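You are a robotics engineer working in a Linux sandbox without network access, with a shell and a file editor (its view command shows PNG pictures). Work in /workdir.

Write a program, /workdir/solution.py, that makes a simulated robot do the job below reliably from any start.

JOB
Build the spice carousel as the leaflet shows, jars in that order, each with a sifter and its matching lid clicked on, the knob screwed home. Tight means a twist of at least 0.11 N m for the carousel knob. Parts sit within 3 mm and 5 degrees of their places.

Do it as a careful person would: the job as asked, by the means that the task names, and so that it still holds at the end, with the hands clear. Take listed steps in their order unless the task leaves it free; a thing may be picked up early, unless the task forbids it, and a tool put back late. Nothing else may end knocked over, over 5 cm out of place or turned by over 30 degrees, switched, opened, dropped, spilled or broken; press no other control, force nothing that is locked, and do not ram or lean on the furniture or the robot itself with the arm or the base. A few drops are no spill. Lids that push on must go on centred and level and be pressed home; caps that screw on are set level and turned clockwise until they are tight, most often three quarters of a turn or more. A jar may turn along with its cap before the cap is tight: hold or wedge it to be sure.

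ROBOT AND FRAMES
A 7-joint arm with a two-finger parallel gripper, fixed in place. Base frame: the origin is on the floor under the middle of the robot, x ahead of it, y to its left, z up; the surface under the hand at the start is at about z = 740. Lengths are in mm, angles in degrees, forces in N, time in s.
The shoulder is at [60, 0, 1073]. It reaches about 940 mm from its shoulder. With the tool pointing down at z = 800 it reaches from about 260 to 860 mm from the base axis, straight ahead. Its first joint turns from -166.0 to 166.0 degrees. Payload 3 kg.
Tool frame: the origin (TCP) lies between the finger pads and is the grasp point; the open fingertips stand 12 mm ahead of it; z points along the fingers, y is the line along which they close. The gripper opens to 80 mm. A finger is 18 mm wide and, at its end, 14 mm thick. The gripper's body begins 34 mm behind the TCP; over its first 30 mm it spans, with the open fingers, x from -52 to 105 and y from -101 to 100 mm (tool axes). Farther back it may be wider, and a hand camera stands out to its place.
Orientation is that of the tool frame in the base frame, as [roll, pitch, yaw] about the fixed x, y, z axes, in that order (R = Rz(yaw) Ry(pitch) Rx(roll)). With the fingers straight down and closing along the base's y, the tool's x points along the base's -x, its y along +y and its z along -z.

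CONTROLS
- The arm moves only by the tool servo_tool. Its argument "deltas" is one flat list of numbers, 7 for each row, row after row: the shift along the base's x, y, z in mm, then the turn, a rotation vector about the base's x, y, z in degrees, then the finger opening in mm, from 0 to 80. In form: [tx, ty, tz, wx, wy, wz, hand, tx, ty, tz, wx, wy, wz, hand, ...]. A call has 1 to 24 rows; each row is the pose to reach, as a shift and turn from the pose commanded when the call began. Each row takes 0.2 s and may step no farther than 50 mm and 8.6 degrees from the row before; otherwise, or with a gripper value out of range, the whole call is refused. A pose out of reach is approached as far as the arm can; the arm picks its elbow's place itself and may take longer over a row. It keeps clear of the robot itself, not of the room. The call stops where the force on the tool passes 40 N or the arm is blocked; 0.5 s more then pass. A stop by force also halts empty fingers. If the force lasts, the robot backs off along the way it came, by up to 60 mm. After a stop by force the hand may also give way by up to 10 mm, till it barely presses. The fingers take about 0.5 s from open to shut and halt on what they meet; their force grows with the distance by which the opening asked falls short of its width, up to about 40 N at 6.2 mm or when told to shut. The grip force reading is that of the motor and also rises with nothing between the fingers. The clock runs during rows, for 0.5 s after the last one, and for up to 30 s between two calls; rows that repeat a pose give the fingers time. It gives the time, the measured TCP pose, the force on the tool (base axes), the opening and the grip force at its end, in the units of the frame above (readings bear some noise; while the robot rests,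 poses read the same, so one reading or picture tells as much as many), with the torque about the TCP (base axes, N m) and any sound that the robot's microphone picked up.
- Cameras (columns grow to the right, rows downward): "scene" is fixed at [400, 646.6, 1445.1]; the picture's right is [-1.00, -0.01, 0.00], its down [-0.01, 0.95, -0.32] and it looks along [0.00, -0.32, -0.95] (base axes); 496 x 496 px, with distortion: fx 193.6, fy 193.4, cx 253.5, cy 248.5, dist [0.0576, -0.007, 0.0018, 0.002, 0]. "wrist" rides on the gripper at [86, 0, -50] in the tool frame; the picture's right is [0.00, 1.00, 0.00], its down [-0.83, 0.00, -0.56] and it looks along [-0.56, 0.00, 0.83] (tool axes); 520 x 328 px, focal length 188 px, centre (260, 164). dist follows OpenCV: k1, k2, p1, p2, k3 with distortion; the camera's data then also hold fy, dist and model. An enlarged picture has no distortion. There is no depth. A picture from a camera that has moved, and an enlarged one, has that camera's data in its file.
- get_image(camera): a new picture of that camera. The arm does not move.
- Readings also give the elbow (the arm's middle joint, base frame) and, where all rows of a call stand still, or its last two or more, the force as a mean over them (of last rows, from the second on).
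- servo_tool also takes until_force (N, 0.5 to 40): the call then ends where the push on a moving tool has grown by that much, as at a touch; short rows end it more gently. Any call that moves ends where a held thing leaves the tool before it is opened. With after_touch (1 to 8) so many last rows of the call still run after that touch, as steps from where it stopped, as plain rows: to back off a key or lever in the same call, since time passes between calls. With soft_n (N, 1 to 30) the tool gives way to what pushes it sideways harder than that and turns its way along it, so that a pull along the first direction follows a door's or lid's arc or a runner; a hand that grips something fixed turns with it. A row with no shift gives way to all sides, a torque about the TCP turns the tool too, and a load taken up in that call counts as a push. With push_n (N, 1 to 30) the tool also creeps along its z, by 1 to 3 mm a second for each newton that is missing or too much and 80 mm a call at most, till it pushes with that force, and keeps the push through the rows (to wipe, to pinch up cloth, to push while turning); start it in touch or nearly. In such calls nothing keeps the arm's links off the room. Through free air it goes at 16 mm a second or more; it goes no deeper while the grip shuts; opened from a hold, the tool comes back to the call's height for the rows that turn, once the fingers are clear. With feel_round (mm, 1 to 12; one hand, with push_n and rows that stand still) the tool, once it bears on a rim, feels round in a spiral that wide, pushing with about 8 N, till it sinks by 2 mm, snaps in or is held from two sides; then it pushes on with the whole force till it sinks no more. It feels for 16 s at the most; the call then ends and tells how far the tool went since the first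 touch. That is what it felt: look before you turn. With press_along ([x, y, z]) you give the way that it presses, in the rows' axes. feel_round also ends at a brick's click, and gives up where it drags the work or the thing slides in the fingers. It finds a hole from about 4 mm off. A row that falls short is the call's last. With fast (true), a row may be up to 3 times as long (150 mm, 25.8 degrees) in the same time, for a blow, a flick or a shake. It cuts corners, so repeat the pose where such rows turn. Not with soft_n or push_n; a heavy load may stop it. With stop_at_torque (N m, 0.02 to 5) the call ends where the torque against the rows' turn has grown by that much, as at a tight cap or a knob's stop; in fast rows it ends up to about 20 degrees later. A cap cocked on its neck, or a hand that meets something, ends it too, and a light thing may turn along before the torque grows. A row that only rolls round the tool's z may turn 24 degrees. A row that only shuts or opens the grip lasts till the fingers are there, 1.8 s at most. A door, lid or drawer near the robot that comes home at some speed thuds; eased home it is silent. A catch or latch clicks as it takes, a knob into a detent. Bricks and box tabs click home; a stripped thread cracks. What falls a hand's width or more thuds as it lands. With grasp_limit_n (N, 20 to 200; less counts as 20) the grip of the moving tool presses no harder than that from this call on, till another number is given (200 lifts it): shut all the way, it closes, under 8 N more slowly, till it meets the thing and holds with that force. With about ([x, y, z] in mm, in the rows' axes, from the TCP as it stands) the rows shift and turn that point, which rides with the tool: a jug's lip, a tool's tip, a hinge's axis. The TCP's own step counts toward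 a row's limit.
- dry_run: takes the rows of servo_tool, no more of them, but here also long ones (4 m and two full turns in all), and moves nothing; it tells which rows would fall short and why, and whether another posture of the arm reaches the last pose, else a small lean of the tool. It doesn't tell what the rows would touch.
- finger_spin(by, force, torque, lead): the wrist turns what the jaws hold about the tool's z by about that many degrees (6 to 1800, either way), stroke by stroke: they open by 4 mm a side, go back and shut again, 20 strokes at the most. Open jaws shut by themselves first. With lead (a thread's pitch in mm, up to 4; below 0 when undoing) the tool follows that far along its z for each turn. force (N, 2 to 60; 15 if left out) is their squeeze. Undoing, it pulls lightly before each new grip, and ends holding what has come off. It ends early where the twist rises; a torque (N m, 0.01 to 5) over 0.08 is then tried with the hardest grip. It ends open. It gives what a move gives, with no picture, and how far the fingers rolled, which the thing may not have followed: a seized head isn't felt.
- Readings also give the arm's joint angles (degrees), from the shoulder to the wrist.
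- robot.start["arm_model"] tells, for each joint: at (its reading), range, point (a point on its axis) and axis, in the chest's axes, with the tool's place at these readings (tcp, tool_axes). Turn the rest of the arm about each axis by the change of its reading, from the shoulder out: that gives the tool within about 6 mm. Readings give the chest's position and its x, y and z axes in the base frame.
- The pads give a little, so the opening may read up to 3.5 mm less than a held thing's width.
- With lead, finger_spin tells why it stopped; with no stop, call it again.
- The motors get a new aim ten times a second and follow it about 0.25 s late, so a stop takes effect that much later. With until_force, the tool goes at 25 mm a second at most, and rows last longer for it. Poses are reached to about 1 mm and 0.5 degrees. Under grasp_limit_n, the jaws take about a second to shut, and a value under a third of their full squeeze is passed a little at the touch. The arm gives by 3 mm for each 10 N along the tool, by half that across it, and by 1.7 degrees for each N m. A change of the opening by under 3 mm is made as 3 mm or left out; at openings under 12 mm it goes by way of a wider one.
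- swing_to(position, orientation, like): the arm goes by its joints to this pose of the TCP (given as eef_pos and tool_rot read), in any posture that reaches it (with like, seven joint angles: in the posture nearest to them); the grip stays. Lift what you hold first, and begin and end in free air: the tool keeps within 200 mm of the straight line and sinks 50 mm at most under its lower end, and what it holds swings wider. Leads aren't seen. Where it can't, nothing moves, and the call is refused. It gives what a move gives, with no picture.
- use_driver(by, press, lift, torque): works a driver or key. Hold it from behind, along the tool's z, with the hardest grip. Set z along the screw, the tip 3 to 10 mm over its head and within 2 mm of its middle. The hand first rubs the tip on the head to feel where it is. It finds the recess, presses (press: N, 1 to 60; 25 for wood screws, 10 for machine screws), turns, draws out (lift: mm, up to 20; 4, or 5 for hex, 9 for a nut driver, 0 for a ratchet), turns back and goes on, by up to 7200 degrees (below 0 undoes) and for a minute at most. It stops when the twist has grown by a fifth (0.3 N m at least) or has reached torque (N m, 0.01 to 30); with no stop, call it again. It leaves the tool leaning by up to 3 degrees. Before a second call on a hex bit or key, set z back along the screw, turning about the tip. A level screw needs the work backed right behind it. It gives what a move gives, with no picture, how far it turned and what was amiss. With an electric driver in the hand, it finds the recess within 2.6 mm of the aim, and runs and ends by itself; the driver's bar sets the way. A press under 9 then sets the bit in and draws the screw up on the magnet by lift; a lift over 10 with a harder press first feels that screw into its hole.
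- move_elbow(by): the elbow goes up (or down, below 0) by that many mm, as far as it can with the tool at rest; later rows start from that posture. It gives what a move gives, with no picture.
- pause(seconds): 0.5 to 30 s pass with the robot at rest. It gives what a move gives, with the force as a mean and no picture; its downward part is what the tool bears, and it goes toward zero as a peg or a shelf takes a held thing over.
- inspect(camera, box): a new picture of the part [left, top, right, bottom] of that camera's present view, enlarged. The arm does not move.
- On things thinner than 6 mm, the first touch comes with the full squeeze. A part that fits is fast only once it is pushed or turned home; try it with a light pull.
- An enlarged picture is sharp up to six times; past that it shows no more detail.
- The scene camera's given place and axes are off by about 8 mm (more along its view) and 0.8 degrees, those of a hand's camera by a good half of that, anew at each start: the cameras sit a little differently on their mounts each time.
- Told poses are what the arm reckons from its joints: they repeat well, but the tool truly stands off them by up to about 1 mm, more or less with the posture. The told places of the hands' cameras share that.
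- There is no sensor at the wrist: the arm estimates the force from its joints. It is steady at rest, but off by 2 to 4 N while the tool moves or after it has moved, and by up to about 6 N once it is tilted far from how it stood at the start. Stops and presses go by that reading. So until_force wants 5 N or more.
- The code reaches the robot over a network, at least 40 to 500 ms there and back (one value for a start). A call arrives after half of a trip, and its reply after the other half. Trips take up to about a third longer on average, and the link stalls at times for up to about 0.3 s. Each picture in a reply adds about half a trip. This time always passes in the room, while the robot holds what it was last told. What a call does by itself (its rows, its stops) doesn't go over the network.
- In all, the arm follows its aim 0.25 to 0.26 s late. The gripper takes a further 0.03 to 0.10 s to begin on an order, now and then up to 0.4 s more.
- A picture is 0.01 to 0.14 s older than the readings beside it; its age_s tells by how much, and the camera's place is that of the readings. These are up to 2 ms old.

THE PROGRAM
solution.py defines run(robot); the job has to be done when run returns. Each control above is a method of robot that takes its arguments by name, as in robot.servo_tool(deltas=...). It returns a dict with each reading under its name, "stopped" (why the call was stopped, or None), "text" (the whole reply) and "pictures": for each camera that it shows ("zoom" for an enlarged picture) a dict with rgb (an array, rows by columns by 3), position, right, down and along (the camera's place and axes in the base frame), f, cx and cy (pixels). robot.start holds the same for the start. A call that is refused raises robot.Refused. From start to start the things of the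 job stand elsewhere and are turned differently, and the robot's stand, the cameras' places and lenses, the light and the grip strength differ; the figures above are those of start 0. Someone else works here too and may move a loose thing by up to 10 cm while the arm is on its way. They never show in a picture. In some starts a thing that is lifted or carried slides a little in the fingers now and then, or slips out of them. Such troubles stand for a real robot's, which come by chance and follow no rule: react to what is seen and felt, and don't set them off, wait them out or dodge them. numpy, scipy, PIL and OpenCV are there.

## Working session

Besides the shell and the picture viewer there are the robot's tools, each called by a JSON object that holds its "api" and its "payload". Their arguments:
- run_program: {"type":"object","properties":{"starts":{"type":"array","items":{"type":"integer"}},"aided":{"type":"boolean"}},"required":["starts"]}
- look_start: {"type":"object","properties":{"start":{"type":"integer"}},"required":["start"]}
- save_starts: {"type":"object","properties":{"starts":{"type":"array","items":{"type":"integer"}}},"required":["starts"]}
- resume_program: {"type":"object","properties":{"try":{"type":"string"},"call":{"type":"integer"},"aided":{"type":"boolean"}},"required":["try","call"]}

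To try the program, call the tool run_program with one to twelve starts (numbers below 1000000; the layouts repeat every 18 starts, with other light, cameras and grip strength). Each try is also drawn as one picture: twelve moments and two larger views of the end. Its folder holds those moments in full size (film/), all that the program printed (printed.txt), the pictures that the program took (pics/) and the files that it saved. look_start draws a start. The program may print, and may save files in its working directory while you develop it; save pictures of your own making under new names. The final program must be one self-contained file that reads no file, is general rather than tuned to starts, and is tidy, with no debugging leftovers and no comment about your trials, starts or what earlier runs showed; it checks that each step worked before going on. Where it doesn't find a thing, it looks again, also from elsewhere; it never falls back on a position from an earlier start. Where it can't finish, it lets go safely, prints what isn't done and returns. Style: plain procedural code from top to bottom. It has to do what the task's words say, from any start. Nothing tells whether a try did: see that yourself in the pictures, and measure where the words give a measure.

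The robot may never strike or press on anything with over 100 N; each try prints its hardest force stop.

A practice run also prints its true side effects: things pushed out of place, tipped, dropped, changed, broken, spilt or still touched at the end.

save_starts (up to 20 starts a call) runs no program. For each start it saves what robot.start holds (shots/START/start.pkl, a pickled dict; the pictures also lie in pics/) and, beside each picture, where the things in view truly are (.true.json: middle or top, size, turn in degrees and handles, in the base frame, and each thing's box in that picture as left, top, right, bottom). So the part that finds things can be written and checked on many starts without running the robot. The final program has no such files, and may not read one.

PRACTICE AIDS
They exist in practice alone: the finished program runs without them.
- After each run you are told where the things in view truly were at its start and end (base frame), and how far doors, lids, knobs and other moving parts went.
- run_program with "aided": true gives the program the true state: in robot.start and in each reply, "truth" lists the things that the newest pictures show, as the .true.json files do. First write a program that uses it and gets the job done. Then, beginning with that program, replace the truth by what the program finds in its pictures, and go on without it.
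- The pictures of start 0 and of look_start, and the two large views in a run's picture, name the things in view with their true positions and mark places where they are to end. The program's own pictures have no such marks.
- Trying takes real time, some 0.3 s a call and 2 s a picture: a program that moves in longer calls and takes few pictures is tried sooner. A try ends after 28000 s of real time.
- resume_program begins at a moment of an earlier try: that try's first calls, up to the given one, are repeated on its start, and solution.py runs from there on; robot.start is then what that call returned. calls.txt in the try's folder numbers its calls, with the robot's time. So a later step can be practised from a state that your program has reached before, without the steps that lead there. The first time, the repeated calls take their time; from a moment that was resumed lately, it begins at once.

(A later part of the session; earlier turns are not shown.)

```bash
cd /workdir && ls runs/053_start89 runs/053_start96 && head -c 6000 runs/053_start89/calls.txt
```

```text
runs/053_start89:
calls.txt
film
film.png
pics
printed.txt
solution.py

runs/053_start96:
calls.txt
film
film.png
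pics
printed.txt
solution.py
1 3.7 s servo_tool
2 4.0 s inspect
3 6.1 s servo_tool
4 6.4 s inspect
5 8.3 s servo_tool
6 8.6 s inspect
7 10.6 s servo_tool
8 10.8 s inspect
9 12.9 s servo_tool
10 13.2 s inspect
11 15.2 s servo_tool
12 15.5 s inspect
13 17.4 s servo_tool
14 17.7 s inspect
15 20.4 s servo_tool
16 21.5 s move_elbow
17 21.8 s inspect
18 23.7 s servo_tool
19 25.2 s move_elbow
20 25.5 s inspect
21 27.4 s servo_tool
22 27.7 s inspect
23 30.4 s servo_tool
24 32.2 s move_elbow
25 32.5 s inspect
26 40.4 s servo_tool
27 40.7 s inspect
28 44.7 s servo_tool
29 45.0 s inspect
30 51.0 s servo_tool
31 51.3 s inspect
32 55.6 s servo_tool
33 55.9 s inspect
34 58.8 s servo_tool
35 59.1 s inspect
36 64.0 s servo_tool
37 65.4 s move_elbow
38 65.7 s inspect
39 69.6 s servo_tool
40 70.7 s move_elbow
41 71.0 s get_image
42 97.2 s servo_tool
43 98.8 s move_elbow
44 99.1 s inspect
45 107.2 s servo_tool
46 107.4 s inspect
47 109.6 s servo_tool
48 109.9 s inspect
49 112.0 s servo_tool
50 112.3 s inspect
51 115.5 s servo_tool
52 116.6 s move_elbow
53 116.9 s inspect
54 124.7 s servo_tool
55 125.8 s move_elbow
56 126.1 s inspect
57 128.4 s servo_tool
58 129.5 s move_elbow
59 129.8 s inspect
60 132.1 s servo_tool
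61 133.2 s move_elbow
62 133.5 s inspect
63 136.8 s servo_tool
64 137.1 s inspect
65 144.7 s servo_tool
66 145.0 s inspect
67 148.3 s servo_tool
68 148.6 s inspect
69 150.7 s servo_tool
70 151.0 s inspect
71 157.2 s servo_tool
72 160.4 s servo_tool
73 162.1 s servo_tool
74 162.3 s inspect
75 164.4 s servo_tool
76 166.0 s servo_tool
77 166.3 s inspect
78 169.9 s servo_tool
79 171.6 s servo_tool
80 171.9 s inspect
81 175.5 s servo_tool
82 177.2 s servo_tool
83 177.5 s inspect
84 179.5 s servo_tool
85 181.2 s servo_tool
86 181.4 s inspect
87 183.5 s servo_tool
88 185.1 s servo_tool
89 185.4 s inspect
90 186.8 s servo_tool
91 188.6 s servo_tool
92 193.8 s servo_tool
93 197.8 s servo_tool
94 198.1 s inspect
95 202.4 s servo_tool
96 203.5 s move_elbow
97 203.8 s inspect
98 211.6 s servo_tool
99 212.7 s move_elbow
100 213.0 s inspect
101 216.3 s servo_tool
102 216.6 s inspect
103 219.9 s servo_tool
104 221.0 s move_elbow
105 221.3 s inspect
106 225.1 s servo_tool
107 226.7 s servo_tool
108 227.0 s inspect
109 229.3 s servo_tool
110 230.8 s servo_tool
111 231.1 s inspect
112 232.6 s servo_tool
113 232.9 s inspect
114 235.1 s servo_tool
115 236.2 s servo_tool
116 237.8 s servo_tool
117 238.1 s inspect
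118 240.2 s servo_tool
119 241.8 s servo_tool
120 242.1 s inspect
121 243.5 s servo_tool
122 243.8 s inspect
123 246.0 s servo_tool
124 247.2 s servo_tool
125 248.8 s servo_tool
126 249.1 s inspect
127 250.5 s servo_tool
128 250.8 s inspect
129 256.6 s servo_tool
130 258.4 s servo_tool
131 260.1 s servo_tool
132 262.5 s servo_tool
133 263.9 s servo_tool
134 265.5 s servo_tool
135 265.8 s inspect
136 267.3 s servo_tool
137 267.6 s inspect
138 273.4 s servo_tool
139 275.1 s servo_tool
140 276.9 s servo_tool
141 279.3 s servo_tool
142 280.5 s servo_tool
143 281.9 s servo_tool
144 286.8 s servo_tool
145 287.1 s inspect
146 291.1 s servo_tool
147 292.6 s move_elbow
148 292.9 s inspect
149 301.1 s servo_tool
150 301.4 s inspect
151 304.5 s servo_tool
152 304.8 s inspect
153 308.3 s servo_tool
154 308.6 s inspect
155 311.9 s servo_tool
156 312.2 s inspect
157 320.0 s servo_tool
158 320.3 s inspect
159 322.7 s servo_tool
160 323.0 s inspect
161 325.4 s servo_tool
162 325.7 s inspect
163 331.8 s servo_tool
164 333.6 s servo_tool
165 335.2 s servo_tool
166 335.5 s inspect
167 337.5 s servo_tool
168 339.1 s servo_tool
169 339.4 s inspect
170 341.5 s servo_tool
171 343.1 s servo_tool
172 343.4 s inspect
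173 344.8 s servo_tool
174 345.1 s inspect
175 347.2 s servo_tool
176 348.4 s servo_tool
177 349.9 s move_elbow
178 351.4 s servo_tool
179 351.7 s inspect
180 353.1 s servo_tool
181 353.4 s inspect
182 355.6 s servo_tool
183 356.8 s servo_tool
184 358.4 s servo_tool
185 358.7 s inspect
186 360.1 s servo_tool
187 360.4 s inspect
188 362.6 s servo_tool
189 363.8 s servo_tool
190 365.4 s servo_tool
191 365.7 s inspect
192 367.1 s servo_tool
193 367.4 s inspect
194 369.6 s servo_tool
195 370.8 s servo_tool
196 372.2 s servo_tool
197 377.4 s servo_tool
198 381.0 s servo_tool
199 381.3 s inspect
200 385.6 s servo_tool
201 385.9 s inspect
202 393.7 s servo_tool
203 394.0 s inspect
204 397.4 s servo_tool
205 397.8 s inspect
206 401.1 s servo_tool
207 401.4 s inspect
208 407.7 s servo_tool
209 409.7 s servo_tool
210 411.3 s servo_tool
211 411.5 s inspect
212 415.2 s servo_tool
213 416.8 s servo_tool
214 417.1 s inspect
215 420.7 s servo_tool
216 422.2 s servo_tool
217 422.5 s inspect
218 424.5 s servo_tool
219 426.1 s servo_tool
220 426.4 s inspect
221 428.4 s servo_tool
222 430.0 s servo_tool
223 430.3 s inspect
224 431.7 s servo_tool
225 432.0 s inspect
226 434.2 s servo_tool
227 435.6 s servo_tool
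228 437.2 s servo_tool
229 437.5 s inspect
230 438.9 s servo_tool
231 440.7 s servo_tool
232 445.9 s servo_tool
233 449.5 s servo_tool
234 449.8 s inspect
235 454.3 s servo_tool
236 454.6 s inspect
237 462.5 s servo_tool
238 462.8 s inspect
239 464.9 s servo_tool
240 465.2 s inspect
241 468.6 s servo_tool
242 468.8 s inspect
243 475.1 s servo_tool
244 477.3 s servo_tool
245 478.9 s servo_tool
246 479.2 s inspect
247 482.8 s servo_tool
248 484.4 s servo_tool
249 484.7 s inspect
250 488.4 s servo_tool
251 490.2 s servo_tool
252 490.5 s inspect
253 492.5 s servo_tool
254 494.2 s servo_tool
255 494.5 s inspect
256 496.5 s servo_tool
257 498.1 s servo_tool
258 498.4 s inspect
259 500.4 s servo_tool
260 501.8 s move_elbow
261 503.4 s servo_tool
262 503.6 s inspect
263 505.1 s servo_tool
264 506.8 s servo_tool
265 512.0 s servo_tool
266 515.8 s servo_tool
267 516.1 s inspect
268 520.5 s servo_tool
269 520.8 s inspect
270 529.0 s servo_tool
271 529.3 s inspect
272 532.6 s servo_tool
273 532.9 s inspect
274 536.2 s servo_tool
275 536.5 s inspect
276 538.7 s servo_tool
277 540.1 s servo_tool
```

```bash
cd /workdir && sed -n 420,840p solution.py
```

```text
def look(robot, shape, pose, margin):
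    """A picture of the hand's camera, enlarged on a part and a margin round it."""
    points = hoops(shape, pose, margin)
    points = np.vstack([points, points + turn_of(pose)[:, 2] * 3, points - turn_of(pose)[:, 2] * 3])
    lens, size = arm["lens"], arm["lens"]["size"]
    eye = arm["tcp"] + arm["axes"] @ lens["place"]
    pixels = project(dict(lens, place=eye, axes=arm["axes"] @ lens["axes"]), points)
    low, high = np.clip(pixels.min(0), 0, size), np.clip(pixels.max(0), 0, size)
    half = np.clip(((high - low) / size).max(), 1 / 6, 1) * size / 2
    if half[0] > 0.48 * size[0]:
        return make_view(robot.get_image(camera="wrist")["pictures"]["wrist"])
    middle = np.clip((low + high) / 2, half, size - half)
    return enlarge(robot, [*(middle - half), *(middle + half)], np.linalg.norm(points.mean(0) - eye))


def hidden(shape, points, eye):
    """Which points of a part lie behind its own body, in its own frame. Of a jar, only the spice hides anything."""
    rays = (eye - points) / np.linalg.norm(eye - points, axis=1)[:, None]
    path = points[:, None] + rays[:, None] * np.arange(1.0, 30.0)[:, None]
    behind = np.zeros(len(points), bool)
    for hull in SHAPES[shape]["hulls"][dict(jar=1, base=2).get(shape, 0):]:
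        radii, heights = np.transpose(hull[::-1])
        behind |= (np.linalg.norm(path[..., :2], axis=2) < np.interp(path[..., 2], heights, radii, 0, 0) - 0.6).any(1)
    return behind


def outline(shape, eye, fallen=False):
    """Points and tangents of the edges that a part shows to an eye, in its own frame; the deck with its load."""
    if shape == "deck":
        middles = [("plate", np.zeros(3))]
        for spice, middle in zip(SPICES, POCKET_CIRCLE * circle(5)):
            top = shape_of((["pocket"] + [name for name in room["mounted"] if spice in name])[-1])
            middles.append((top, middle + UP * (SEAT[top] - SEAT["deck"])))
        pieces = [(middle, *outline(piece, eye - middle)) for piece, middle in middles]
        return np.vstack([middle + points for middle, points, _ in pieces]), np.vstack([piece[2] for piece in pieces])
    points, tangents = [], []
    for r, z in FALLEN_JAR_RIMS if fallen and shape == "jar" else SHAPES[shape]["rims"]:
        ring = circle(int(12 + 1.5 * r))
        points.append(r * ring + UP * z)
        tangents.append(np.cross(UP, ring))
    for hull in SHAPES[shape]["hulls"]:
        steps = np.diff(hull, axis=0)
        normals = np.vstack([(0, 1), np.column_stack([-steps[:, 1], steps[:, 0]]), (0, -1)])
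        for k, (r, z) in enumerate(hull):
            ring = circle(int(20 + 1.5 * r))
            ray = eye - r * ring - UP * z
            above, below = ((ray * (n[0] * ring + n[1] * UP)).sum(1) > 0 for n in normals[k:k + 2])
            points.append((r * ring + UP * z)[above != below])
            tangents.append(np.cross(UP, ring)[above != below])
        for (r, z), (dr, dz), n in zip(hull, steps, normals[1:]):
            cosine = (n[0] * r - n[1] * (eye[2] - z)) / (n[0] * np.hypot(*eye[:2]) + 1e-9)
            if abs(cosine) < 1:
                slant = np.hypot(*eye[:2]) / np.linalg.norm(eye - UP * z)
                count = int(np.clip(np.hypot(dr, dz) * slant / 2, 1, 32 if fallen else 16))
                parts = (np.arange(count)[:, None] + 0.5) / count
                for sign in (-1, 1):
                    out = level(np.degrees(np.arctan2(eye[1], eye[0]) + sign * np.arccos(cosine)))
                    points.append((r + parts * dr) * out + (z + parts * dz) * UP)
                    tangents.append(np.tile(dr * out + dz * UP, (count, 1)) / np.hypot(dr, dz))
    points, tangents = np.vstack(points), np.vstack(tangents)
    end_on = np.abs(((eye - points) * tangents).sum(1)) > 0.8 * np.linalg.norm(eye - points, axis=1)
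    shown = ~hidden(shape, points, eye) & ~(end_on & fallen)
    return points[shown], tangents[shown]


def normals_of(view, points, tangents):
    along = project(view, points + 0.1 * tangents) - project(view, points)
    return along[:, ::-1] * (1, -1) / (np.linalg.norm(along, axis=1)[:, None] + 1e-9)


def edges_of(view, shape, pose):
    """The part's edge points in sight: in its own frame, in the picture, and their normals there."""
    turn = turn_of(pose)
    own, tangents = outline(shape, (camera_of(view)[0] - pose[:3]) @ turn, tilt_of(pose) > 40)
    points = own @ turn.T + pose[:3]
    seen = in_sight(view, points)
    return own[seen], project(view, points)[seen], normals_of(view, points, tangents @ turn.T)[seen]


def agreement(view, pixels, normals):
    """For each point, from -1 to 1: is there an edge that runs the expected way?"""
    doubled = np.stack([normals[..., 0] ** 2 - normals[..., 1] ** 2, 2 * normals[..., 0] * normals[..., 1]], -1)
    return (sample(view["field"], pixels) * doubled).sum(-1) * in_frame(view, pixels)


def match(view, shape, pose):
    _, pixels, normals = edges_of(view, shape, pose)
    return float(agreement(view, pixels, normals).mean()) if len(pixels) > 12 else 0.0


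def scan(view, shape, pose, span, step, directions=np.eye(3)[:2], every=1):
    """The best score among poses shifted on a grid, and that pose."""
    own, _, normals = (part[::every] for part in edges_of(view, shape, pose))
    if len(own) < 12:
        return 0.0, pose
    ticks = np.arange(-np.ceil(span / step), np.ceil(span / step) + 1) * step
    shifts = np.stack(np.meshgrid(ticks, ticks), -1).reshape(-1, 2) @ directions
    scores = agreement(view, project(view, own @ turn_of(pose).T + pose[:3] + shifts[:, None]), normals).mean(1)
    return float(scores.max()), pose + np.r_[shifts[scores.argmax()], 0, 0, 0]


def best_of(results):
    return max(results, key=lambda result: result[0])


def nearest_edges(view, shape, pose, window):
    """Pairs each edge point of the part with the strongest step across it."""
    own, pixels, normals = edges_of(view, shape, pose)
    if len(own) < 12:
        return own, pixels, normals, np.zeros(len(own))
    offsets = np.arange(-window - 0.75, window + 0.76, 0.125)
    profile = sample(view["smooth"], pixels[:, None] + normals[:, None] * offsets[:, None])
    steps, offsets = np.linalg.norm(profile[:, 12:] - profile[:, :-12], axis=2) / 1.5, offsets[6:-6]
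    strongest, peak = steps.max(1), offsets[steps.argmax(1)]
    near = np.clip(steps - 0.85 * strongest[:, None], 0, None) * (np.abs(offsets - peak[:, None]) < 1.5)
    found = pixels + normals * ((near * offsets).sum(1) / (near.sum(1) + 1e-9))[:, None]
    weights = strongest / (strongest + 5 * view["grain"]) * np.clip(agreement(view, found, normals), 0, 1)
    return own, found, normals, weights * (np.abs(peak) < window - 0.1)


def misses(view, pose, pairs, error=None):
    own, found, normals, weights = pairs
    return weights * ((project(view, own @ turn_of(pose).T + pose[:3], error) - found) * normals).sum(1)


def refine(view, shape, pose, slack, windows=(3, 2, 1.5)):
    """Fits the pose to the edges; slack says how far each of its numbers may be off. Gives score and pose."""
    ways = np.diag(np.array(slack, float))[np.array(slack) > 0]
    change = np.zeros(len(ways))
    for window in windows:
        pairs = nearest_edges(view, shape, pose + change @ ways, window)
        change = least_squares(lambda c: np.r_[c, misses(view, pose + c @ ways, pairs)],
                               change, loss="soft_l1", f_scale=0.3, max_nfev=15).x
    return match(view, shape, pose + change @ ways), pose + change @ ways


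def locate(view, shape, pose, span):
    """Finds a part whose height is known, within span of a guess. Gives score and pose."""
    pixel = np.linalg.norm(on_axis(pose, HEIGHT[shape]) - view["place"]) / view["f"]
    step = max(1.5 * pixel, span / 45)
    pose = scan(view, "plate" if shape == "deck" else shape, pose, span, step)[1]
    spins = np.arange(-36, 36, 1.5) if shape == "deck" else [0]
    pose = best_of(scan(view, shape, pose + upright(np.zeros(3), spin), 2 * step, 0.7 * pixel) for spin in spins)[1]
    play = 6 * (0 < tilt_of(pose) < 150)
    return refine(view, shape, pose, [20, 20, 0, play, play, 10 * (shape == "deck")])


def tone(view, points, share=1.0):
    """The usual colour of the darker share of these points, in logs: brightness, red to green, green to blue."""
    colours = sample(view["rgb"], project(view, points))
    darker = colours[np.argsort(colours.sum(1))[:int(share * len(colours))]]
    red, green, blue = np.log(np.median(darker, axis=0) + 4.0)
    return np.array([(red + green + blue) / 3, red - green, green - blue])


def likeness(view, name, pose):
    """From 0 to 1: are the colours at this pose those of the part, standing on the base's table?"""
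    shape = shape_of(name)
    if shape in ("base", "deck"):
        return 1.0
    tint = np.array(TINT.get(name) or TINT[shape])
    top, middle = (tone(view, pose[:3] + UP * MARK[shape][1] + radius * circle(24)) for radius in (9, 2.5))
    table = tone(view, at_height(pose, TABLE) + (RADIUS[shape] + 22) * circle(24))
    if tilt_of(pose):
        axis = np.linspace(on_axis(pose, 6), on_axis(pose, MARK[shape][1] - 3), 24)
        width, share, left = (9, 0.5, [THROUGH_GLASS] * 3) if shape == "jar" else (5, 1.0, [np.nan, 1, 1])
        top = tone(view, np.vstack([axis + offset for offset in width * circle(8)]), share)
        tint *= (*left, np.nan)
    off = np.r_[(top - table - tint[:3]) / ((0.5, 0.15, 0.2) + np.abs(tint[:3]) * (0, 0.4, 0.4)),
                (max(middle[0] - top[0], -0.8) - tint[3]) / 0.55, (table - room["table tone"])[1:] / 0.19]
    return 1 / (1 + np.nansum(off ** 4))


# ---------------------------------------------------------------- finding the parts

def hover(robot, angle, radius):
    """Holds the camera over a place, or as near it as the arm gets, looking straight down."""
    arm["grip"] = 80.0
    eye = polar(angle, np.clip(radius, 480, 740), TABLE + 400)
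    travel(robot, eye - attitude(angle + 90, 34) @ arm["lens"]["place"], angle + 90, 34)


def overlook(robot, angle):
    """A view of the table in this direction, with the fingers out of the picture."""
    hover(robot, angle, 630)
    return enlarge(robot, np.tile(arm["lens"]["size"], 2) * (0.177, 0.03, 0.823, 0.676))


def circle_scores(view, shape):
    """How well the shape's mark fits round each pixel of a view straight down."""
    radius, height = MARK[shape]
    size = radius * view["f"] / (view["place"][2] - TABLE - height)
    span = np.arange(-int(size) - 3, int(size) + 4)
    offsets = span[None, :] + 1j * span[:, None] + 1e-9
    band = np.exp(-0.5 * (np.abs(offsets) - size) ** 2)
    kernel = band * (offsets / np.abs(offsets)) ** 2 / band.sum()
    return sum(cv2.filter2D(view["field"][..., k], -1, part, borderType=cv2.BORDER_CONSTANT)
               for k, part in enumerate((kernel.real, kernel.imag)))


def is_free(pose, shape, names):
    """Is the pose clear of the known things, apart from those named?"""
    if tilt_of(pose):
        return clearance(np.array([[*on_axis(pose, HEIGHT[shape] / 2), 12]]), posts_of(*names)) > 0
    return clearance(np.array([[*pose[:3], RADIUS[shape]]]), posts_of(*names)) > -8


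def candidates(views, shape):
    """Places on the table where the views agree on the shape's mark, the best first."""
    eyes = np.array([view["place"][:2] for view in views])
    xs, ys = (np.arange(low - 380, high + 380, 2.0) for low, high in zip(eyes.min(0), eyes.max(0)))
    grid = np.stack([*np.meshgrid(xs, ys), np.full((len(ys), len(xs)), TABLE + MARK[shape][1])], -1)
    total, seen = 0.0, 0.4
    for view in views:
        pixels = project(view, grid)
        inside = in_frame(view, pixels)
        total, seen = total + inside * sample(circle_scores(view, shape), pixels)[..., 0], seen + inside
    scores = total / seen * (np.abs(np.linalg.norm(grid[..., :2] - SHOULDER[:2], axis=2) - 610) < 340)
    peaks = (scores == cv2.dilate(scores, np.ones((15, 15)))) & (scores > 0.15)
    return [upright(at_height(point, TABLE)) for point in grid[peaks][np.argsort(-scores[peaks])]]


def sightings(views, names):
    """Where the views seem to show these parts standing: (score, name, pose), the best first."""
    options = []
    for shape in sorted({shape_of(name) for name in names}):
        guesses = [guess for guess in candidates(views, shape) if is_free(guess, shape, names)]
        for guess in guesses[:4 if RADIUS[shape] > 50 else 45]:
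            body = guess[:3] + np.vstack([circle(8) * RADIUS[shape] + UP * z for z in (0, MARK[shape][1])])
            whole = [view for view in views if in_frame(view, project(view, body)).mean() > 0.8]
            whole = sorted(whole, key=lambda view: apart(view["place"], guess))[:2]
            if not whole:
                continue
            pose = locate(whole[0], shape, guess, 6)[1]
            fits = [(*scan(view, shape, pose, 3, 0.75), view) for view in whole]
            for name in [name for name in names if shape_of(name) == shape]:
                scores = [score * likeness(view, name, seen) for score, seen, view in fits]
                options.append(((max(scores) + np.mean(scores)) / 2, name, pose))
    return sorted(options, key=lambda option: -option[0])


def fallen_poses(shape, spot):
    return [resting(shape, spot, tilt, direction) for tilt in FALLEN.get(shape, ())
            for direction in (range(0, 360, 6) if tilt < 180 else [0])]


def astray(view, name):
    """This part, and the loose ones that a view doesn't show where they were."""
    loose = [other for other in STEPS if other in things and other not in room["mounted"]]
    return [name] + [other for other in loose if scan(view, shape_of(other), things[other], 3, 0.75)[0] < 0.2]


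def suspects(view, name):
    """The likeliest few places of a part in a view straight down, whether it stands or has fallen over."""
    shape, angle, gone = shape_of(name), heading(view["place"]), astray(view, name)
    tiles = [polar(angle, radius, TABLE) + side * level(angle + 90) for radius in range(375, 900, 120) for side in (-60, 60)]
    fits = [scan(view, shape, pose, 60, 2, every=3) for tile in tiles for pose in fallen_poses(shape, tile)]
    fits = sorted(fits, key=lambda fit: -fit[0])[:150]
    fits = [(score * likeness(view, name, pose), pose) for score, pose in fits if is_free(pose, shape, gone)]
    fits += [(score, pose) for score, _, pose in sightings([view], [name])]
    spots = []
    for score, pose in sorted(fits, key=lambda fit: -fit[0]):
        middle = on_axis(pose, HEIGHT[shape] / 2)
        if score > 0.17 and all(apart(middle, spot) > max(15, HEIGHT[shape] / 3) for spot in spots):
            spots.append(middle)
    return spots[:3]


def evidence(view, shape, pose):
    """How many of a pose's edge points really are edges.

    A lying jar's ends differ by the glints on its neck. A knob's outline is nearly that of a ball: in
    doubt it stands upright, and upside down it shows its dark bore.
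    """
    edges = (nearest_edges(view, shape, pose, 3)[3] - 0.15).sum()
    if shape == "jar" and 0 < tilt_of(pose) < 150:
        neck = pose[:3] + np.vstack([17 * circle(24) + UP * z for z in (72, 75, 78)]) @ turn_of(pose).T
        return edges + 80 * (np.linalg.norm(sample(view["field"], project(view, neck)), axis=1).mean() - 0.5)
    if shape == "knob" and tilt_of(pose) > 150:
        bore, neck = (tone(view, pose[:3] + radius * circle(24))[0] for radius in (2.5, 7))
        return edges + (20 if bore < neck - 0.4 else -20)
    return edges + (tilt_of(pose) == 0) * (22 if shape == "knob" else 5)


def examine(robot, name, spot):
    """Enlarges a spot and tries each way in which the part may rest there. Gives score and pose."""
    shape, pose = shape_of(name), upright(at_height(spot, TABLE))
    span = 32 if HEIGHT[shape] > 50 else 14
    view = look(robot, shape, pose, span + 12)
    rough = [scan(view, shape, guess, span, max(0.7, span / 32), every=2) for guess in fallen_poses(shape, spot)]
    rough = [fit for fit in rough if tilt_of(fit[1]) > 150] + sorted(rough, key=lambda fit: -fit[0])[:12]
    fits = [locate(view, shape, pose, span)] + [locate(view, shape, guess, 3) for _, guess in rough]
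    pose = best_of(fits)[1]
    if 0 < tilt_of(pose) < 150:
        fits.append(locate(view, shape, resting(shape, on_axis(pose, HEIGHT[shape] / 2), 90, direction_of(pose) + 180), 16))
    score, pose = max(fits, key=lambda fit: evidence(view, shape, fit[1]))
    sight, gone = np.linspace(on_axis(pose, HEIGHT[shape] / 2), view["place"], 50), astray(view, name)
    unhidden = clearance(np.column_stack([sight, np.zeros(50)]), posts_of(*gone)) > 0
    return score * likeness(view, name, pose) * (unhidden and is_free(pose, shape, gone)), pose


def hunt(robot, name, first):
    """Looks for one part with enlarged pictures, ever farther from the first direction."""
    low, high = max(min(room["headings"]) - 30, -150), min(max(room["headings"]) + 30, 150)
    angles = [angle for angle in first + np.arange(-300, 301, 12) if low <= angle <= high]
    best = 0.0, None
    for angle in sorted(angles, key=lambda angle: abs(angle - first)):
        if best[0] > SURE_MATCH - 0.2 * (shape_of(name) == "jar") or arm["reply"]["time"] > PATIENCE:
            break
        for spot in suspects(overlook(robot, angle), name):
            hover(robot, (2 * heading(spot) + angle) / 3, reach(spot))
            best = best_of([best, examine(robot, name, spot)])
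    if best[0] < FAIR_MATCH:
        raise Trouble(f"not found: {name}")
    things[name] = best[1]


def find(robot, names, views):
    """Adds the parts to the known things. The best matches choose first; for the rest it looks anew."""
    options = sightings(views, names)
    for score, name, pose in options:
        if score > GOOD_MATCH and name not in things and is_free(pose, shape_of(name), []):
            things[name] = pose
    for name in [name for name in names if name not in things]:
        hints = [heading(pose) for _, other, pose in options if other == name and is_free(pose, shape_of(name), [])]
        hunt(robot, name, hints[0] if hints else np.mean(room["headings"]))


def look_into_lid(robot, name):
    """Tells the ends of a lid that lies on its side apart, by a look along its axis."""
    middle = on_axis(things[name], HEIGHT["lid"] / 2)
    for lean, turn in [(lean, turn) for lean in (0, -20) for turn in (0, 180)]:
        gap, yaw = choose_yaw(middle + UP * 110, lean, 80, posts_of(name), only=direction_of(things[name]) + turn)
        if gap > 5:
            travel(robot, middle + UP * 110, yaw, lean)
            score, pose = examine(robot, name, middle)
            if score > GOOD_MATCH:
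                things[name] = pose
                return


def find_again(robot, name):
    """Finds a part that has been moved or has fallen."""
    hunt(robot, name, heading(things[name]))
    if shape_of(name) == "lid" and 0 < tilt_of(things[name]) < 150:
        look_into_lid(robot, name)


def find_leaflet(robot):
    """Fits the frame lines of the leaflet that stands behind the base. Gives its lower edge's middle and its axes."""
    half = LEAFLET_WIDTH / 2
    lines = [(across, up, 1, 0) for up in (0, 96, 183) for across in np.linspace(-half, half, 24)]
    for across, low, high in ((-half, 0, 270), (half, 0, 270), (-102, 8, 183), (51, 8, 96), (0, 96, 183), (102, 96, 183)):
        lines += [(across, up, 0, 1) for up in np.arange(low + 4, high, 10)]
    lines = np.array(lines)
    for turn in (0, -18, 18):
        angle = heading(things["base"]) + turn
        travel(robot, polar(angle, 540, TABLE + 280), angle, 0)
        view = make_view(robot.get_image(camera="wrist")["pictures"]["wrist"])
        shifts = np.stack(np.meshgrid(np.arange(730, 980, 3), np.arange(-200, 201, 4)), -1).reshape(-1, 2)
        feet = at_height(SHOULDER, TABLE) + shifts @ [level(angle), level(angle + 90)]
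        fits = []
        for facing in angle + np.arange(-36, 36.1, 1.5):
            points, tangents = (part @ leaflet_axes(facing)[:2] for part in (lines[:, :2], lines[:, 2:]))
            normals = normals_of(view, points + feet.mean(0), tangents)
            scores = agreement(view, project(view, points + feet[:, None]), normals).mean(1)
            fits.append((scores.max(), feet[scores.argmax()], facing))
        score, foot, facing = best_of(fits)
        if score > 0.27:
            return foot, leaflet_axes(facing)
    raise Trouble("not found: leaflet")


def view_deck_all_round(robot):
    """Views of the deck from several sides and heights, each with the deck's pose in it."""
    deck, views = things["deck"], []
    for turn, lean, height in ((0, 15, 390), (-80, 0, 310), (80, 25, 290), (170, 35, 320), (170, 10, 390)):
        yaw = heading(deck) + turn
        for lean in (lean, lean - 10, lean - 20):
            eye = at_height(deck, TABLE + height) - level(yaw) * height * np.tan(np.radians(30 - lean))
            tcp = eye - attitude(yaw, lean) @ arm["lens"]["place"]
            tcp = polar(heading(tcp), np.clip(reach(tcp), 360, 700), max(tcp[2], CLEAR + 15))
            if posture(tcp, yaw, lean) and -110 < yaw - heading(tcp) < 200:
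                travel(robot, tcp, yaw, lean)
                view = look(robot, "deck", deck, 25)
                views.append((view, locate(view, "deck", deck, 22)[1]))
                break
    return views


def calibrate(robot):
    """Measures the error of the camera's mount: it is the one with which all views of the deck agree."""
    for _ in range(3):
        views, poses = zip(*view_deck_all_round(robot))
        fit = np.r_[np.zeros(7), np.mean(poses, axis=0)[[0, 1, 5]]]
        for window in (2, 2.5, 1.5):
            pairs = [nearest_edges(view, "deck", pose, window) for view, pose in zip(views, poses)]
            fit = least_squares(
                lambda x: np.concatenate([x[:7] / (4, 4, 4, 0.5, 0.5, 0.5, 0.5)] + [
                    misses(view, upright([*x[7:9], TABLE], x[9]), pair, x[:7]) for view, pair in zip(views, pairs)]),
                fit, loss="soft_l1", f_scale=0.3).x
            arm["camera error"] = fit[:7]
            poses = [upright([*fit[7:9], TABLE], fit[9])] * len(views)
        if min(match(view, "deck", poses[0]) for view in views) > GOOD_MATCH:
            things["deck"] = poses[0]
            return
        arm["camera error"] = np.zeros(7)
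        find_again(robot, "deck")
    raise Trouble("the views of the deck don't agree")


def survey(robot):
    """Finds the base, the leaflet and all parts, round the place that the scene camera looks at."""
    scene = robot.start["pictures"]["scene"]
    place, along = np.array(scene["position"]), np.array(scene["along"])
    aim = heading(place + along * (TABLE - place[2]) / along[2])
    side = -1 if heading(arm["tcp"]) > aim else 1
    room["headings"] = aim + side * np.arange(-75, 76, 15)
    views = [overlook(robot, angle) for angle in room["headings"]]
    find(robot, ["base", "deck"], views)
```

```bash
cd /workdir && sed -n 840,1241p solution.py
```

```text
    find(robot, ["base", "deck"], views)
    base = things["base"][:3]
    room["table tone"] = tone(min(views, key=lambda view: apart(view["place"], base)), base + 125 * circle(24))
    calibrate(robot)
    find_carousel(robot)
    room["leaflet"] = find_leaflet(robot)
    find(robot, [name for name in STEPS if name not in things], views)
    room["table"] = cv2.convexHull(np.float32([pose[:2] for pose in things.values()]))


# ---------------------------------------------------------------- picking up and setting down

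def hold_height(shape, lean):
    return max(HOLD[shape], least_height(lean) + (7 if shape == "sifter" else 2))


def spread(shape):
    return WIDTH[shape] + (10 if shape == "deck" else 14)


def holding(shape):
    return abs(arm["reply"]["opening"] - (WIDTH[shape] - 1.7)) < 3.5


def foot_offset():
    """From the tool's point to the foot of the part in the hand."""
    return arm["axes"] @ arm["load"]["foot"]


def plan_grip(name, posts):
    """How to get at a part, or None: the hand's yaw, lean and opening, and the way from the foot to the tool's point.

    Where room or reach are short the hand leans otherwise, stops a little short of the part, or
    stands aside of a low one, which the closing jaws then slide to their middle.
    """
    shape, foot, options = shape_of(name), things[name][:3], []
    if tilt_of(things[name]):
        return plan_righting(shape, things[name], posts)
    leans = [LEAN[shape]] + [lean for lean in (25, 32, 38, 44, 50, 12, -12, -25) if lean != LEAN[shape]]
    sides = [(0, aside) for aside in (-13, 13) if HEIGHT[shape] < 40 and WIDTH[shape] < 46]
    for short, aside in [(0, 0), (5, 0)] + sides:
        for lean in leans + [0] * (shape not in ("jar", "knob")):
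            opening = 80.0 if aside else spread(shape)
            offset = UP * hold_height(shape, lean) - short * level(heading(foot))
            gap, yaw = choose_yaw(foot + offset, lean, opening, posts, aside)
            if gap > 0:
                offset += aside * level(yaw + 90)
                options.append((gap, dict(yaw=yaw, lean=lean, opening=opening, offset=offset, turn=0, tilt=0)))
            if gap > 6:
                return options[-1][1]
    return best_of(options)[1] if options else None


def plan_righting(shape, pose, posts):
    """A grip on a fallen part, with the turn that the hand is to give it and the tilt that then remains.

    A part on its side is turned upright, and one that is upside down onto its side. If the arm
    can't do that from where the part lies, it only takes it elsewhere, if need be from askew: the
    closing jaws then turn it into line.
    """
    tilt, direction, options = tilt_of(pose), direction_of(pose), []
    inverted, most = tilt > 150, min(35, 0.75 * np.degrees(np.arctan2(HEIGHT[shape], WIDTH[shape])))
    grips = [(lean, np.sign(lean), 90 if inverted else tilt, 0) for lean in (55, -35, 45, -25, 35, -15)]
    grips += [(lean, sign, 0, askew) for askew in (0, most, -most) for lean in (25, -25, 45, 10, 55) for sign in (1, -1)]
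    for lean, sign, turn, askew in grips:
        needed, opening = least_height(lean - sign * turn) + 1, 80.0 if askew else spread(shape)
        if turn and needed > (RADIUS[shape] if inverted else HEIGHT[shape] + 2):
            continue
        tcp = on_axis(pose, max(HOLD[shape], needed) if turn and not inverted else HEIGHT[shape] / 2)
        tcp[2] = max(tcp[2], TABLE + least_height(lean) + 3)
        gap, yaw = choose_yaw(tcp, lean, opening, posts, only=None if inverted else direction + 90 - 90 * sign + askew)
        if gap > 0:
            plan = dict(yaw=yaw, lean=lean, opening=opening, offset=tcp - pose[:3],
                        turn=sign * turn, tilt=sign * (tilt - turn))
            options.append((min(gap, 8) + 5 * (turn > 0) - 3 * bool(askew), plan))
        if gap > 8:
            break
    return best_of(options)[1] if options else None


def is_handy(shape, pose, posts):
    """Can a part be taken from there as its next step needs: to be righted, or to be mounted?"""
    if tilt_of(pose):
        plan = plan_righting(shape, pose, posts)
        return bool(plan and plan["turn"])
    return choose_yaw(pose[:3] + UP * hold_height(shape, LEAN[shape]), LEAN[shape], spread(shape), posts)[0] > 9


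def make_room(robot, name):
    """Moves the loose part away that bars the way to this one."""
    loose = [other for other in STEPS if other != name and other not in room["mounted"]]
    for other in sorted(loose, key=lambda other: apart(things[other], things[name]))[:3]:
        if plan_grip(name, posts_of(name, other)) and plan_grip(other, posts_of(other)):
            pick(robot, other)
            return set_down(robot, away_from=things[name])
    raise Trouble(f"the hand can't get at the {name}")


def pick(robot, name):
    """Finds a part, also where it has been moved, grips it and lifts it."""
    shape = shape_of(name)
    for _ in range(6):
        known, plan = things[name], plan_grip(name, posts_of(name))
        if not plan:
            make_room(robot, name)
            continue
        yaw, lean, opening, offset = (plan[key] for key in ("yaw", "lean", "opening", "offset"))
        arm["grip"] = 80.0
        travel(robot, known[:3] + offset + UP * (150 if shape == "deck" else 85), yaw, lean)
        score, seen = locate(look(robot, shape, known, 22), shape, known, 20)
        if score < FAIR_MATCH:
            find_again(robot, name)
            continue
        things[name] = seen
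        if apart(seen, known) > 5 or tilt_of(seen - known) > 5:
            continue

        arm["grip"], grasp = opening, seen[:3] + offset
        follow(robot, (at_height(grasp, max(grasp[2] + 12, hoops(shape, seen)[:, 2].max() + 24)), yaw, lean))
        score, close = locate(look(robot, shape, seen, 8), shape, seen, 6)
        if score > FAIR_MATCH and apart(close, seen) < 3:
            grasp = close[:3] + offset
            shift(robot, grasp - arm["tcp"], step=2 if tilt_of(close) else 4, until_force=9)
            if arm["tcp"][2] < grasp[2] + 2:
                set_grip(robot, 0)
                foot = (close[:3] - arm["tcp"]) @ arm["axes"] * (1, 0, 1)
                if holding(shape):
                    shift(robot, UP * 20, step=10)
                if holding(shape):
                    arm["load"] = dict(name=name, foot=foot, spin=close[5] - yaw,
                                       lean=lean - plan["turn"], tilt=plan["tilt"])
                    return
                set_grip(robot, opening)
        rise(robot)
    raise Trouble(f"no grip on the {name}")


def let_go(robot, shape):
    set_grip(robot, WIDTH[shape] + 9)
    if arm["reply"]["opening"] < WIDTH[shape] + 4:
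        raise Trouble("the fingers don't open")
    arm["load"] = None
    rise(robot)


def set_down(robot, away_from=SHOULDER):
    """Sets the held part on a free and handy place of the table."""
    name, foot, spin, lean, tilt = (arm["load"][key] for key in ("name", "foot", "spin", "lean", "tilt"))
    shape, posts, origin = shape_of(name), posts_of(name), at_height(things[name], TABLE)
    hold = resting(shape, origin, tilt, 0)[2] - TABLE - attitude(0, lean)[2] @ foot
    spots = [polar(heading(origin) + turn, radius, TABLE) for turn in range(-60, 61, 3) for radius in range(480, 741, 20)]
    spots = [origin] + [spot for spot in spots if cv2.pointPolygonTest(room["table"], (spot[0], spot[1]), False) > 0]
    gaps = [clearance(np.array([[*spot, RADIUS[shape] + HEIGHT[shape] / 2 * bool(tilt)]]), posts) for spot in spots]
    ranked = sorted(zip(gaps, spots), key=lambda pair: 0.05 * apart(pair[1], origin) - min(pair[0], 55))
    for spot in [spot for gap, spot in ranked if gap > 3 and apart(spot, away_from) > 260][:80]:
        for only in [None] + [heading(spot) + turn for turn in (0, 60, -60, 120, 180) if tilt]:
            gap, yaw = choose_yaw(spot + UP * hold, lean, spread(shape), posts, only=only)
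            if gap > 7 and is_handy(shape, resting(shape, spot, tilt, yaw), posts):
                travel(robot, spot + UP * (hold + 30), yaw, lean)
                touch_down(robot, TABLE + hold - 1)
                things[name] = upright(at_height(arm["tcp"] + foot_offset(), TABLE), spin + yaw)
                return let_go(robot, shape)
    raise Trouble(f"no room to set the {name} down")


def fetch(robot, name):
    """Takes a part with the lean that mounting it needs; one that is hard to get at or has fallen is first set down anew."""
    for _ in range(6):
        pick(robot, name)
        fallen = tilt_of(things[name]) > 0
        if arm["load"]["lean"] == LEAN[shape_of(name)] and not fallen:
            return
        set_down(robot)
        if fallen:
            find_again(robot, name)
    raise Trouble(f"no fitting grip on the {name}")


def free_hand(robot):
    """After a mishap: sets down what the hand still holds, and goes up."""
    shift(robot, np.zeros(3))
    if arm["load"]:
        name = arm["load"]["name"]
        if holding(shape_of(name)):
            return set_down(robot)
        things[name] = upright(at_height(arm["tcp"], TABLE))
    arm["load"], arm["grip"] = None, min(arm["reply"]["opening"], 80.0)
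    rise(robot)


# ---------------------------------------------------------------- mounting

def seat_of(name):
    """The pose of a part in the carousel."""
    shape, spin = shape_of(name), things["deck"][5]
    foot = at_height(things["base"], TABLE + SEAT[shape])
    if shape in ONTO:
        foot += POCKET_CIRCLE * level(spin + 72 * SPICES.index(name.split()[0]))
    return upright(foot, spin)


def move_carousel(centre, spin):
    """Takes note of where the carousel is and how its deck is turned, with all that is on it."""
    things["base"] = upright(at_height(centre, TABLE))
    if "deck" in room["mounted"]:
        things["deck"][5] = spin
    for name in room["mounted"]:
        things[name] = seat_of(name)


def find_carousel(robot):
    top = "deck" if "deck" in room["mounted"] else "base"
    for turn in (0, -10, 10):
        score, pose = locate(overlook(robot, heading(things[top]) + turn), top, things[top], 115)
        if score > FAIR_MATCH:
            return move_carousel(pose, pose[5])
    raise Trouble("not found: carousel")


def fit_load(view, shape):
    """The held part's score and pose in a view. Of poses that fit alike, the level one nearest the expected wins."""
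    ahead, side, foot = level(arm["yaw"]), level(arm["yaw"] + 90), foot_offset()
    fits = []
    for tilt, play in [(0, 0)] + [(tilt, 3) for tilt in range(-12, 13, 3)]:
        guess = np.r_[arm["tcp"] + Rotation.from_rotvec(tilt * side, degrees=True).apply(foot),
                      tilt * side[:2], arm["load"]["spin"] + arm["yaw"]]
        for span in (2, 9):
            pose = scan(view, shape, guess, span, 0.4, np.array([ahead, UP]))[1]
            score, pose = refine(view, shape, pose, [5, 5, 3, play, play, 3 * (shape == "deck")], (5, 3, 2, 1.5))
            fits.append((score - 0.02 * play - 0.006 * np.linalg.norm(pose[:3] - guess[:3]), score, pose))
    return best_of(fits)[1:]


def measure_load(robot, shape):
    """Sees how the part sits in the fingers, and turns the hand until the part is level."""
    for _ in range(3):
        if not holding(shape):
            raise Trouble("it slipped out")
        score, pose = fit_load(look(robot, shape, upright(arm["tcp"] + foot_offset()), 11), shape)
        tilt = pose[3:5] @ level(arm["yaw"] + 90)[:2]
        if score < FAIR_MATCH:
            break
        sunk = arm["tcp"][2] + foot_offset()[2] - pose[2]
        arm["load"]["foot"] = (pose[:3] - arm["tcp"]) @ arm["axes"]
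        if sunk < 7 and abs(tilt) < (4 if shape in ("sifter", "knob") else 2):
            return
        if sunk >= 7 or shape == "knob":
            break
        arm["load"]["lean"] = arm["lean"] - tilt
        follow(robot, (arm["tcp"], arm["yaw"], arm["load"]["lean"]))
    raise Trouble("it sits badly in the fingers")


def line_up(robot, name):
    """Brings the held part's foot just above what it goes onto, measuring both in pictures from one place."""
    shape, seat = shape_of(name), seat_of(name)
    target = ONTO.get(shape, "rod")
    goal = upright(at_height(seat, TABLE + SEAT[target]))
    hold, lean = -foot_offset()[2], arm["load"]["lean"]
    posts = np.array([post for post in posts_of(name) if apart(post, seat) > 8 or post[2] > 30])
    lowest = at_height(seat, max(seat[2] + hold, LOWEST_ON_ROD))
    beyond = 18 if shape in ONTO else RADIUS[shape] + (-10 if shape == "knob" else 25)
    gap, yaw = choose_yaw(lowest, lean, WIDTH[shape] + 9, posts, beyond=beyond, enough=12)
    if gap < 0:
        raise Trouble("the hand can't get at its place")
    travel(robot, at_height(seat, CLEAR + 6 + hold) + level(yaw) * beyond, yaw, lean)
    measure_load(robot, shape)

    view = look(robot, target, goal, 10)
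    fits = [locate(view, target, goal, span) for span in (2, 7)]
    score, found = max(fits, key=lambda fit: fit[0] - 0.02 * apart(fit[1], goal))
    if score < FAIR_MATCH:
        raise Trouble(f"the {target} isn't where it was")
    if target == "rod":
        move_carousel(found, things["deck"][5])
    else:
        turn = np.cross(goal[:3] - things["base"][:3], found[:3] - goal[:3])[2] / POCKET_CIRCLE ** 2
        move_carousel(things["base"], things["deck"][5] + np.degrees(turn))
    over = found[:3] + UP * (HEIGHT[target] + 5) - foot_offset()
    shift(robot, at_height(over, arm["tcp"][2]) - arm["tcp"], rest=0)
    shift(robot, over + UP * 3 - arm["tcp"], step=25)
    shift(robot, over - arm["tcp"])


def lower(robot, shape):
    """Lowers the part onto its seat, or as far down the rod as the hand can go. Feels round where it catches."""
    rest = TABLE + SEAT[shape] + THREAD_LENGTH * (shape == "knob")
    floor = max(rest - foot_offset()[2] - 1.5, LOWEST_ON_ROD)
    entered = max(floor, arm["tcp"][2] - 20)
    for _ in range(3):
        if not holding(shape):
            raise Trouble("it slipped out")
        if arm["tcp"][2] < entered + 4.5 or touch_down(robot, entered) < 4.5:
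            break
        shift(robot, np.zeros(3), rest=3, push_n=8, feel_round=3, press_along=[0, 0, -1])
    else:
        raise Trouble("it doesn't go on")
    stops = 0
    while stops < 2 and arm["tcp"][2] > floor + (3 if floor > LOWEST_ON_ROD else 8):
        stops += touch_down(robot, max(floor, arm["tcp"][2] - 45), force=9) > 3


def click_lid(robot):
    """Presses the held lid, harder each time, until it snaps on."""
    for force in (20, 28, 35):
        if not arm["snapped"]:
            touch_down(robot, arm["tcp"][2] - 25, step=1.5, force=force)
    if not arm["snapped"]:
        raise Trouble("it doesn't click on")


def screw_knob(robot):
    """Turns the knob down its thread until it is tight."""
    for _ in range(5):
        reply = take(robot.finger_spin(by=720, force=15, torque=KNOB_TORQUE, lead=THREAD_PITCH))
        if "torque" in (reply["stopped"] or ""):
            return
    raise Trouble("it doesn't get tight")


def put_on(robot, name):
    shape = shape_of(name)
    fetch(robot, name)
    arm["snapped"] = False
    line_up(robot, name)
    lower(robot, shape)
    if shape == "lid":
        click_lid(robot)
    if shape == "knob":
        screw_knob(robot)
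    things[name] = upright(at_height(seat_of(name), TABLE + SEAT[shape]), arm["load"]["spin"] + arm["yaw"])
    let_go(robot, shape)


def in_place(robot, name):
    """Looks whether the part sits in its place, if need be once more after finding the carousel anew."""
    shape = shape_of(name)
    arm["grip"] = 80.0
    shift(robot, UP * max(0, seat_of(name)[2] + HOLD[shape] + 70 - arm["tcp"][2]), rest=2)
    for again in (False, True):
        if again:
            find_carousel(robot)
        seat = seat_of(name)
        score, pose = locate(look(robot, shape, seat, 14), shape, seat, 9)
        if score > FAIR_MATCH and apart(pose, seat) < 8:
            things[name] = pose
            return True
    return False


def mount(robot, name):
    for _ in range(5):
        try:
            put_on(robot, name)
            finished = True
        except Trouble as trouble:
            print(f"{name}: {trouble}")
            free_hand(robot)
            find_carousel(robot)
            finished = shape_of(name) not in ("lid", "knob")
        if apart(things[name], seat_of(name)) > 15 or not in_place(robot, name):
            find_again(robot, name)
        elif finished:
            return room["mounted"].append(name)
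    raise Trouble(f"the {name} can't be mounted")


def begin(robot):
    things.clear()
    room.update(leaflet=None, mounted=[])
    arm.update(grip=80.0, load=None, snapped=False)
    take(robot.start)
    view = make_view(robot.start["pictures"]["wrist"])
    arm["lens"] = dict(f=view["f"], centre=view["centre"], size=view["size"],
                       place=(view["place"] - arm["tcp"]) @ arm["axes"], axes=arm["axes"].T @ view["axes"])
    arm["camera error"] = np.zeros(7)
    arm["model"] = {key: np.array(value) for key, value in robot.start["arm_model"].items()}


def give_up(robot):
    """Leaves the hand empty and clear. A part that can't be carried off is lowered where it is."""
    try:
        free_hand(robot)
    except (Trouble, robot.Refused):
        if arm["load"]:
            touch_down(robot, TABLE - foot_offset()[2], step=10)
            set_grip(robot, spread(shape_of(arm["load"]["name"])))
        rise(robot)


def run(robot):
    begin(robot)
    try:
        survey(robot)
        for name in STEPS:
            mount(robot, name)
        shift(robot, UP * 80)
        print("The carousel is built.")
    except (Trouble, robot.Refused) as trouble:
        left = [name for name in STEPS if name not in room["mounted"]]
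        print(f"Stopped: {trouble}. Not done: {', '.join(left)}.")
        give_up(robot)
```

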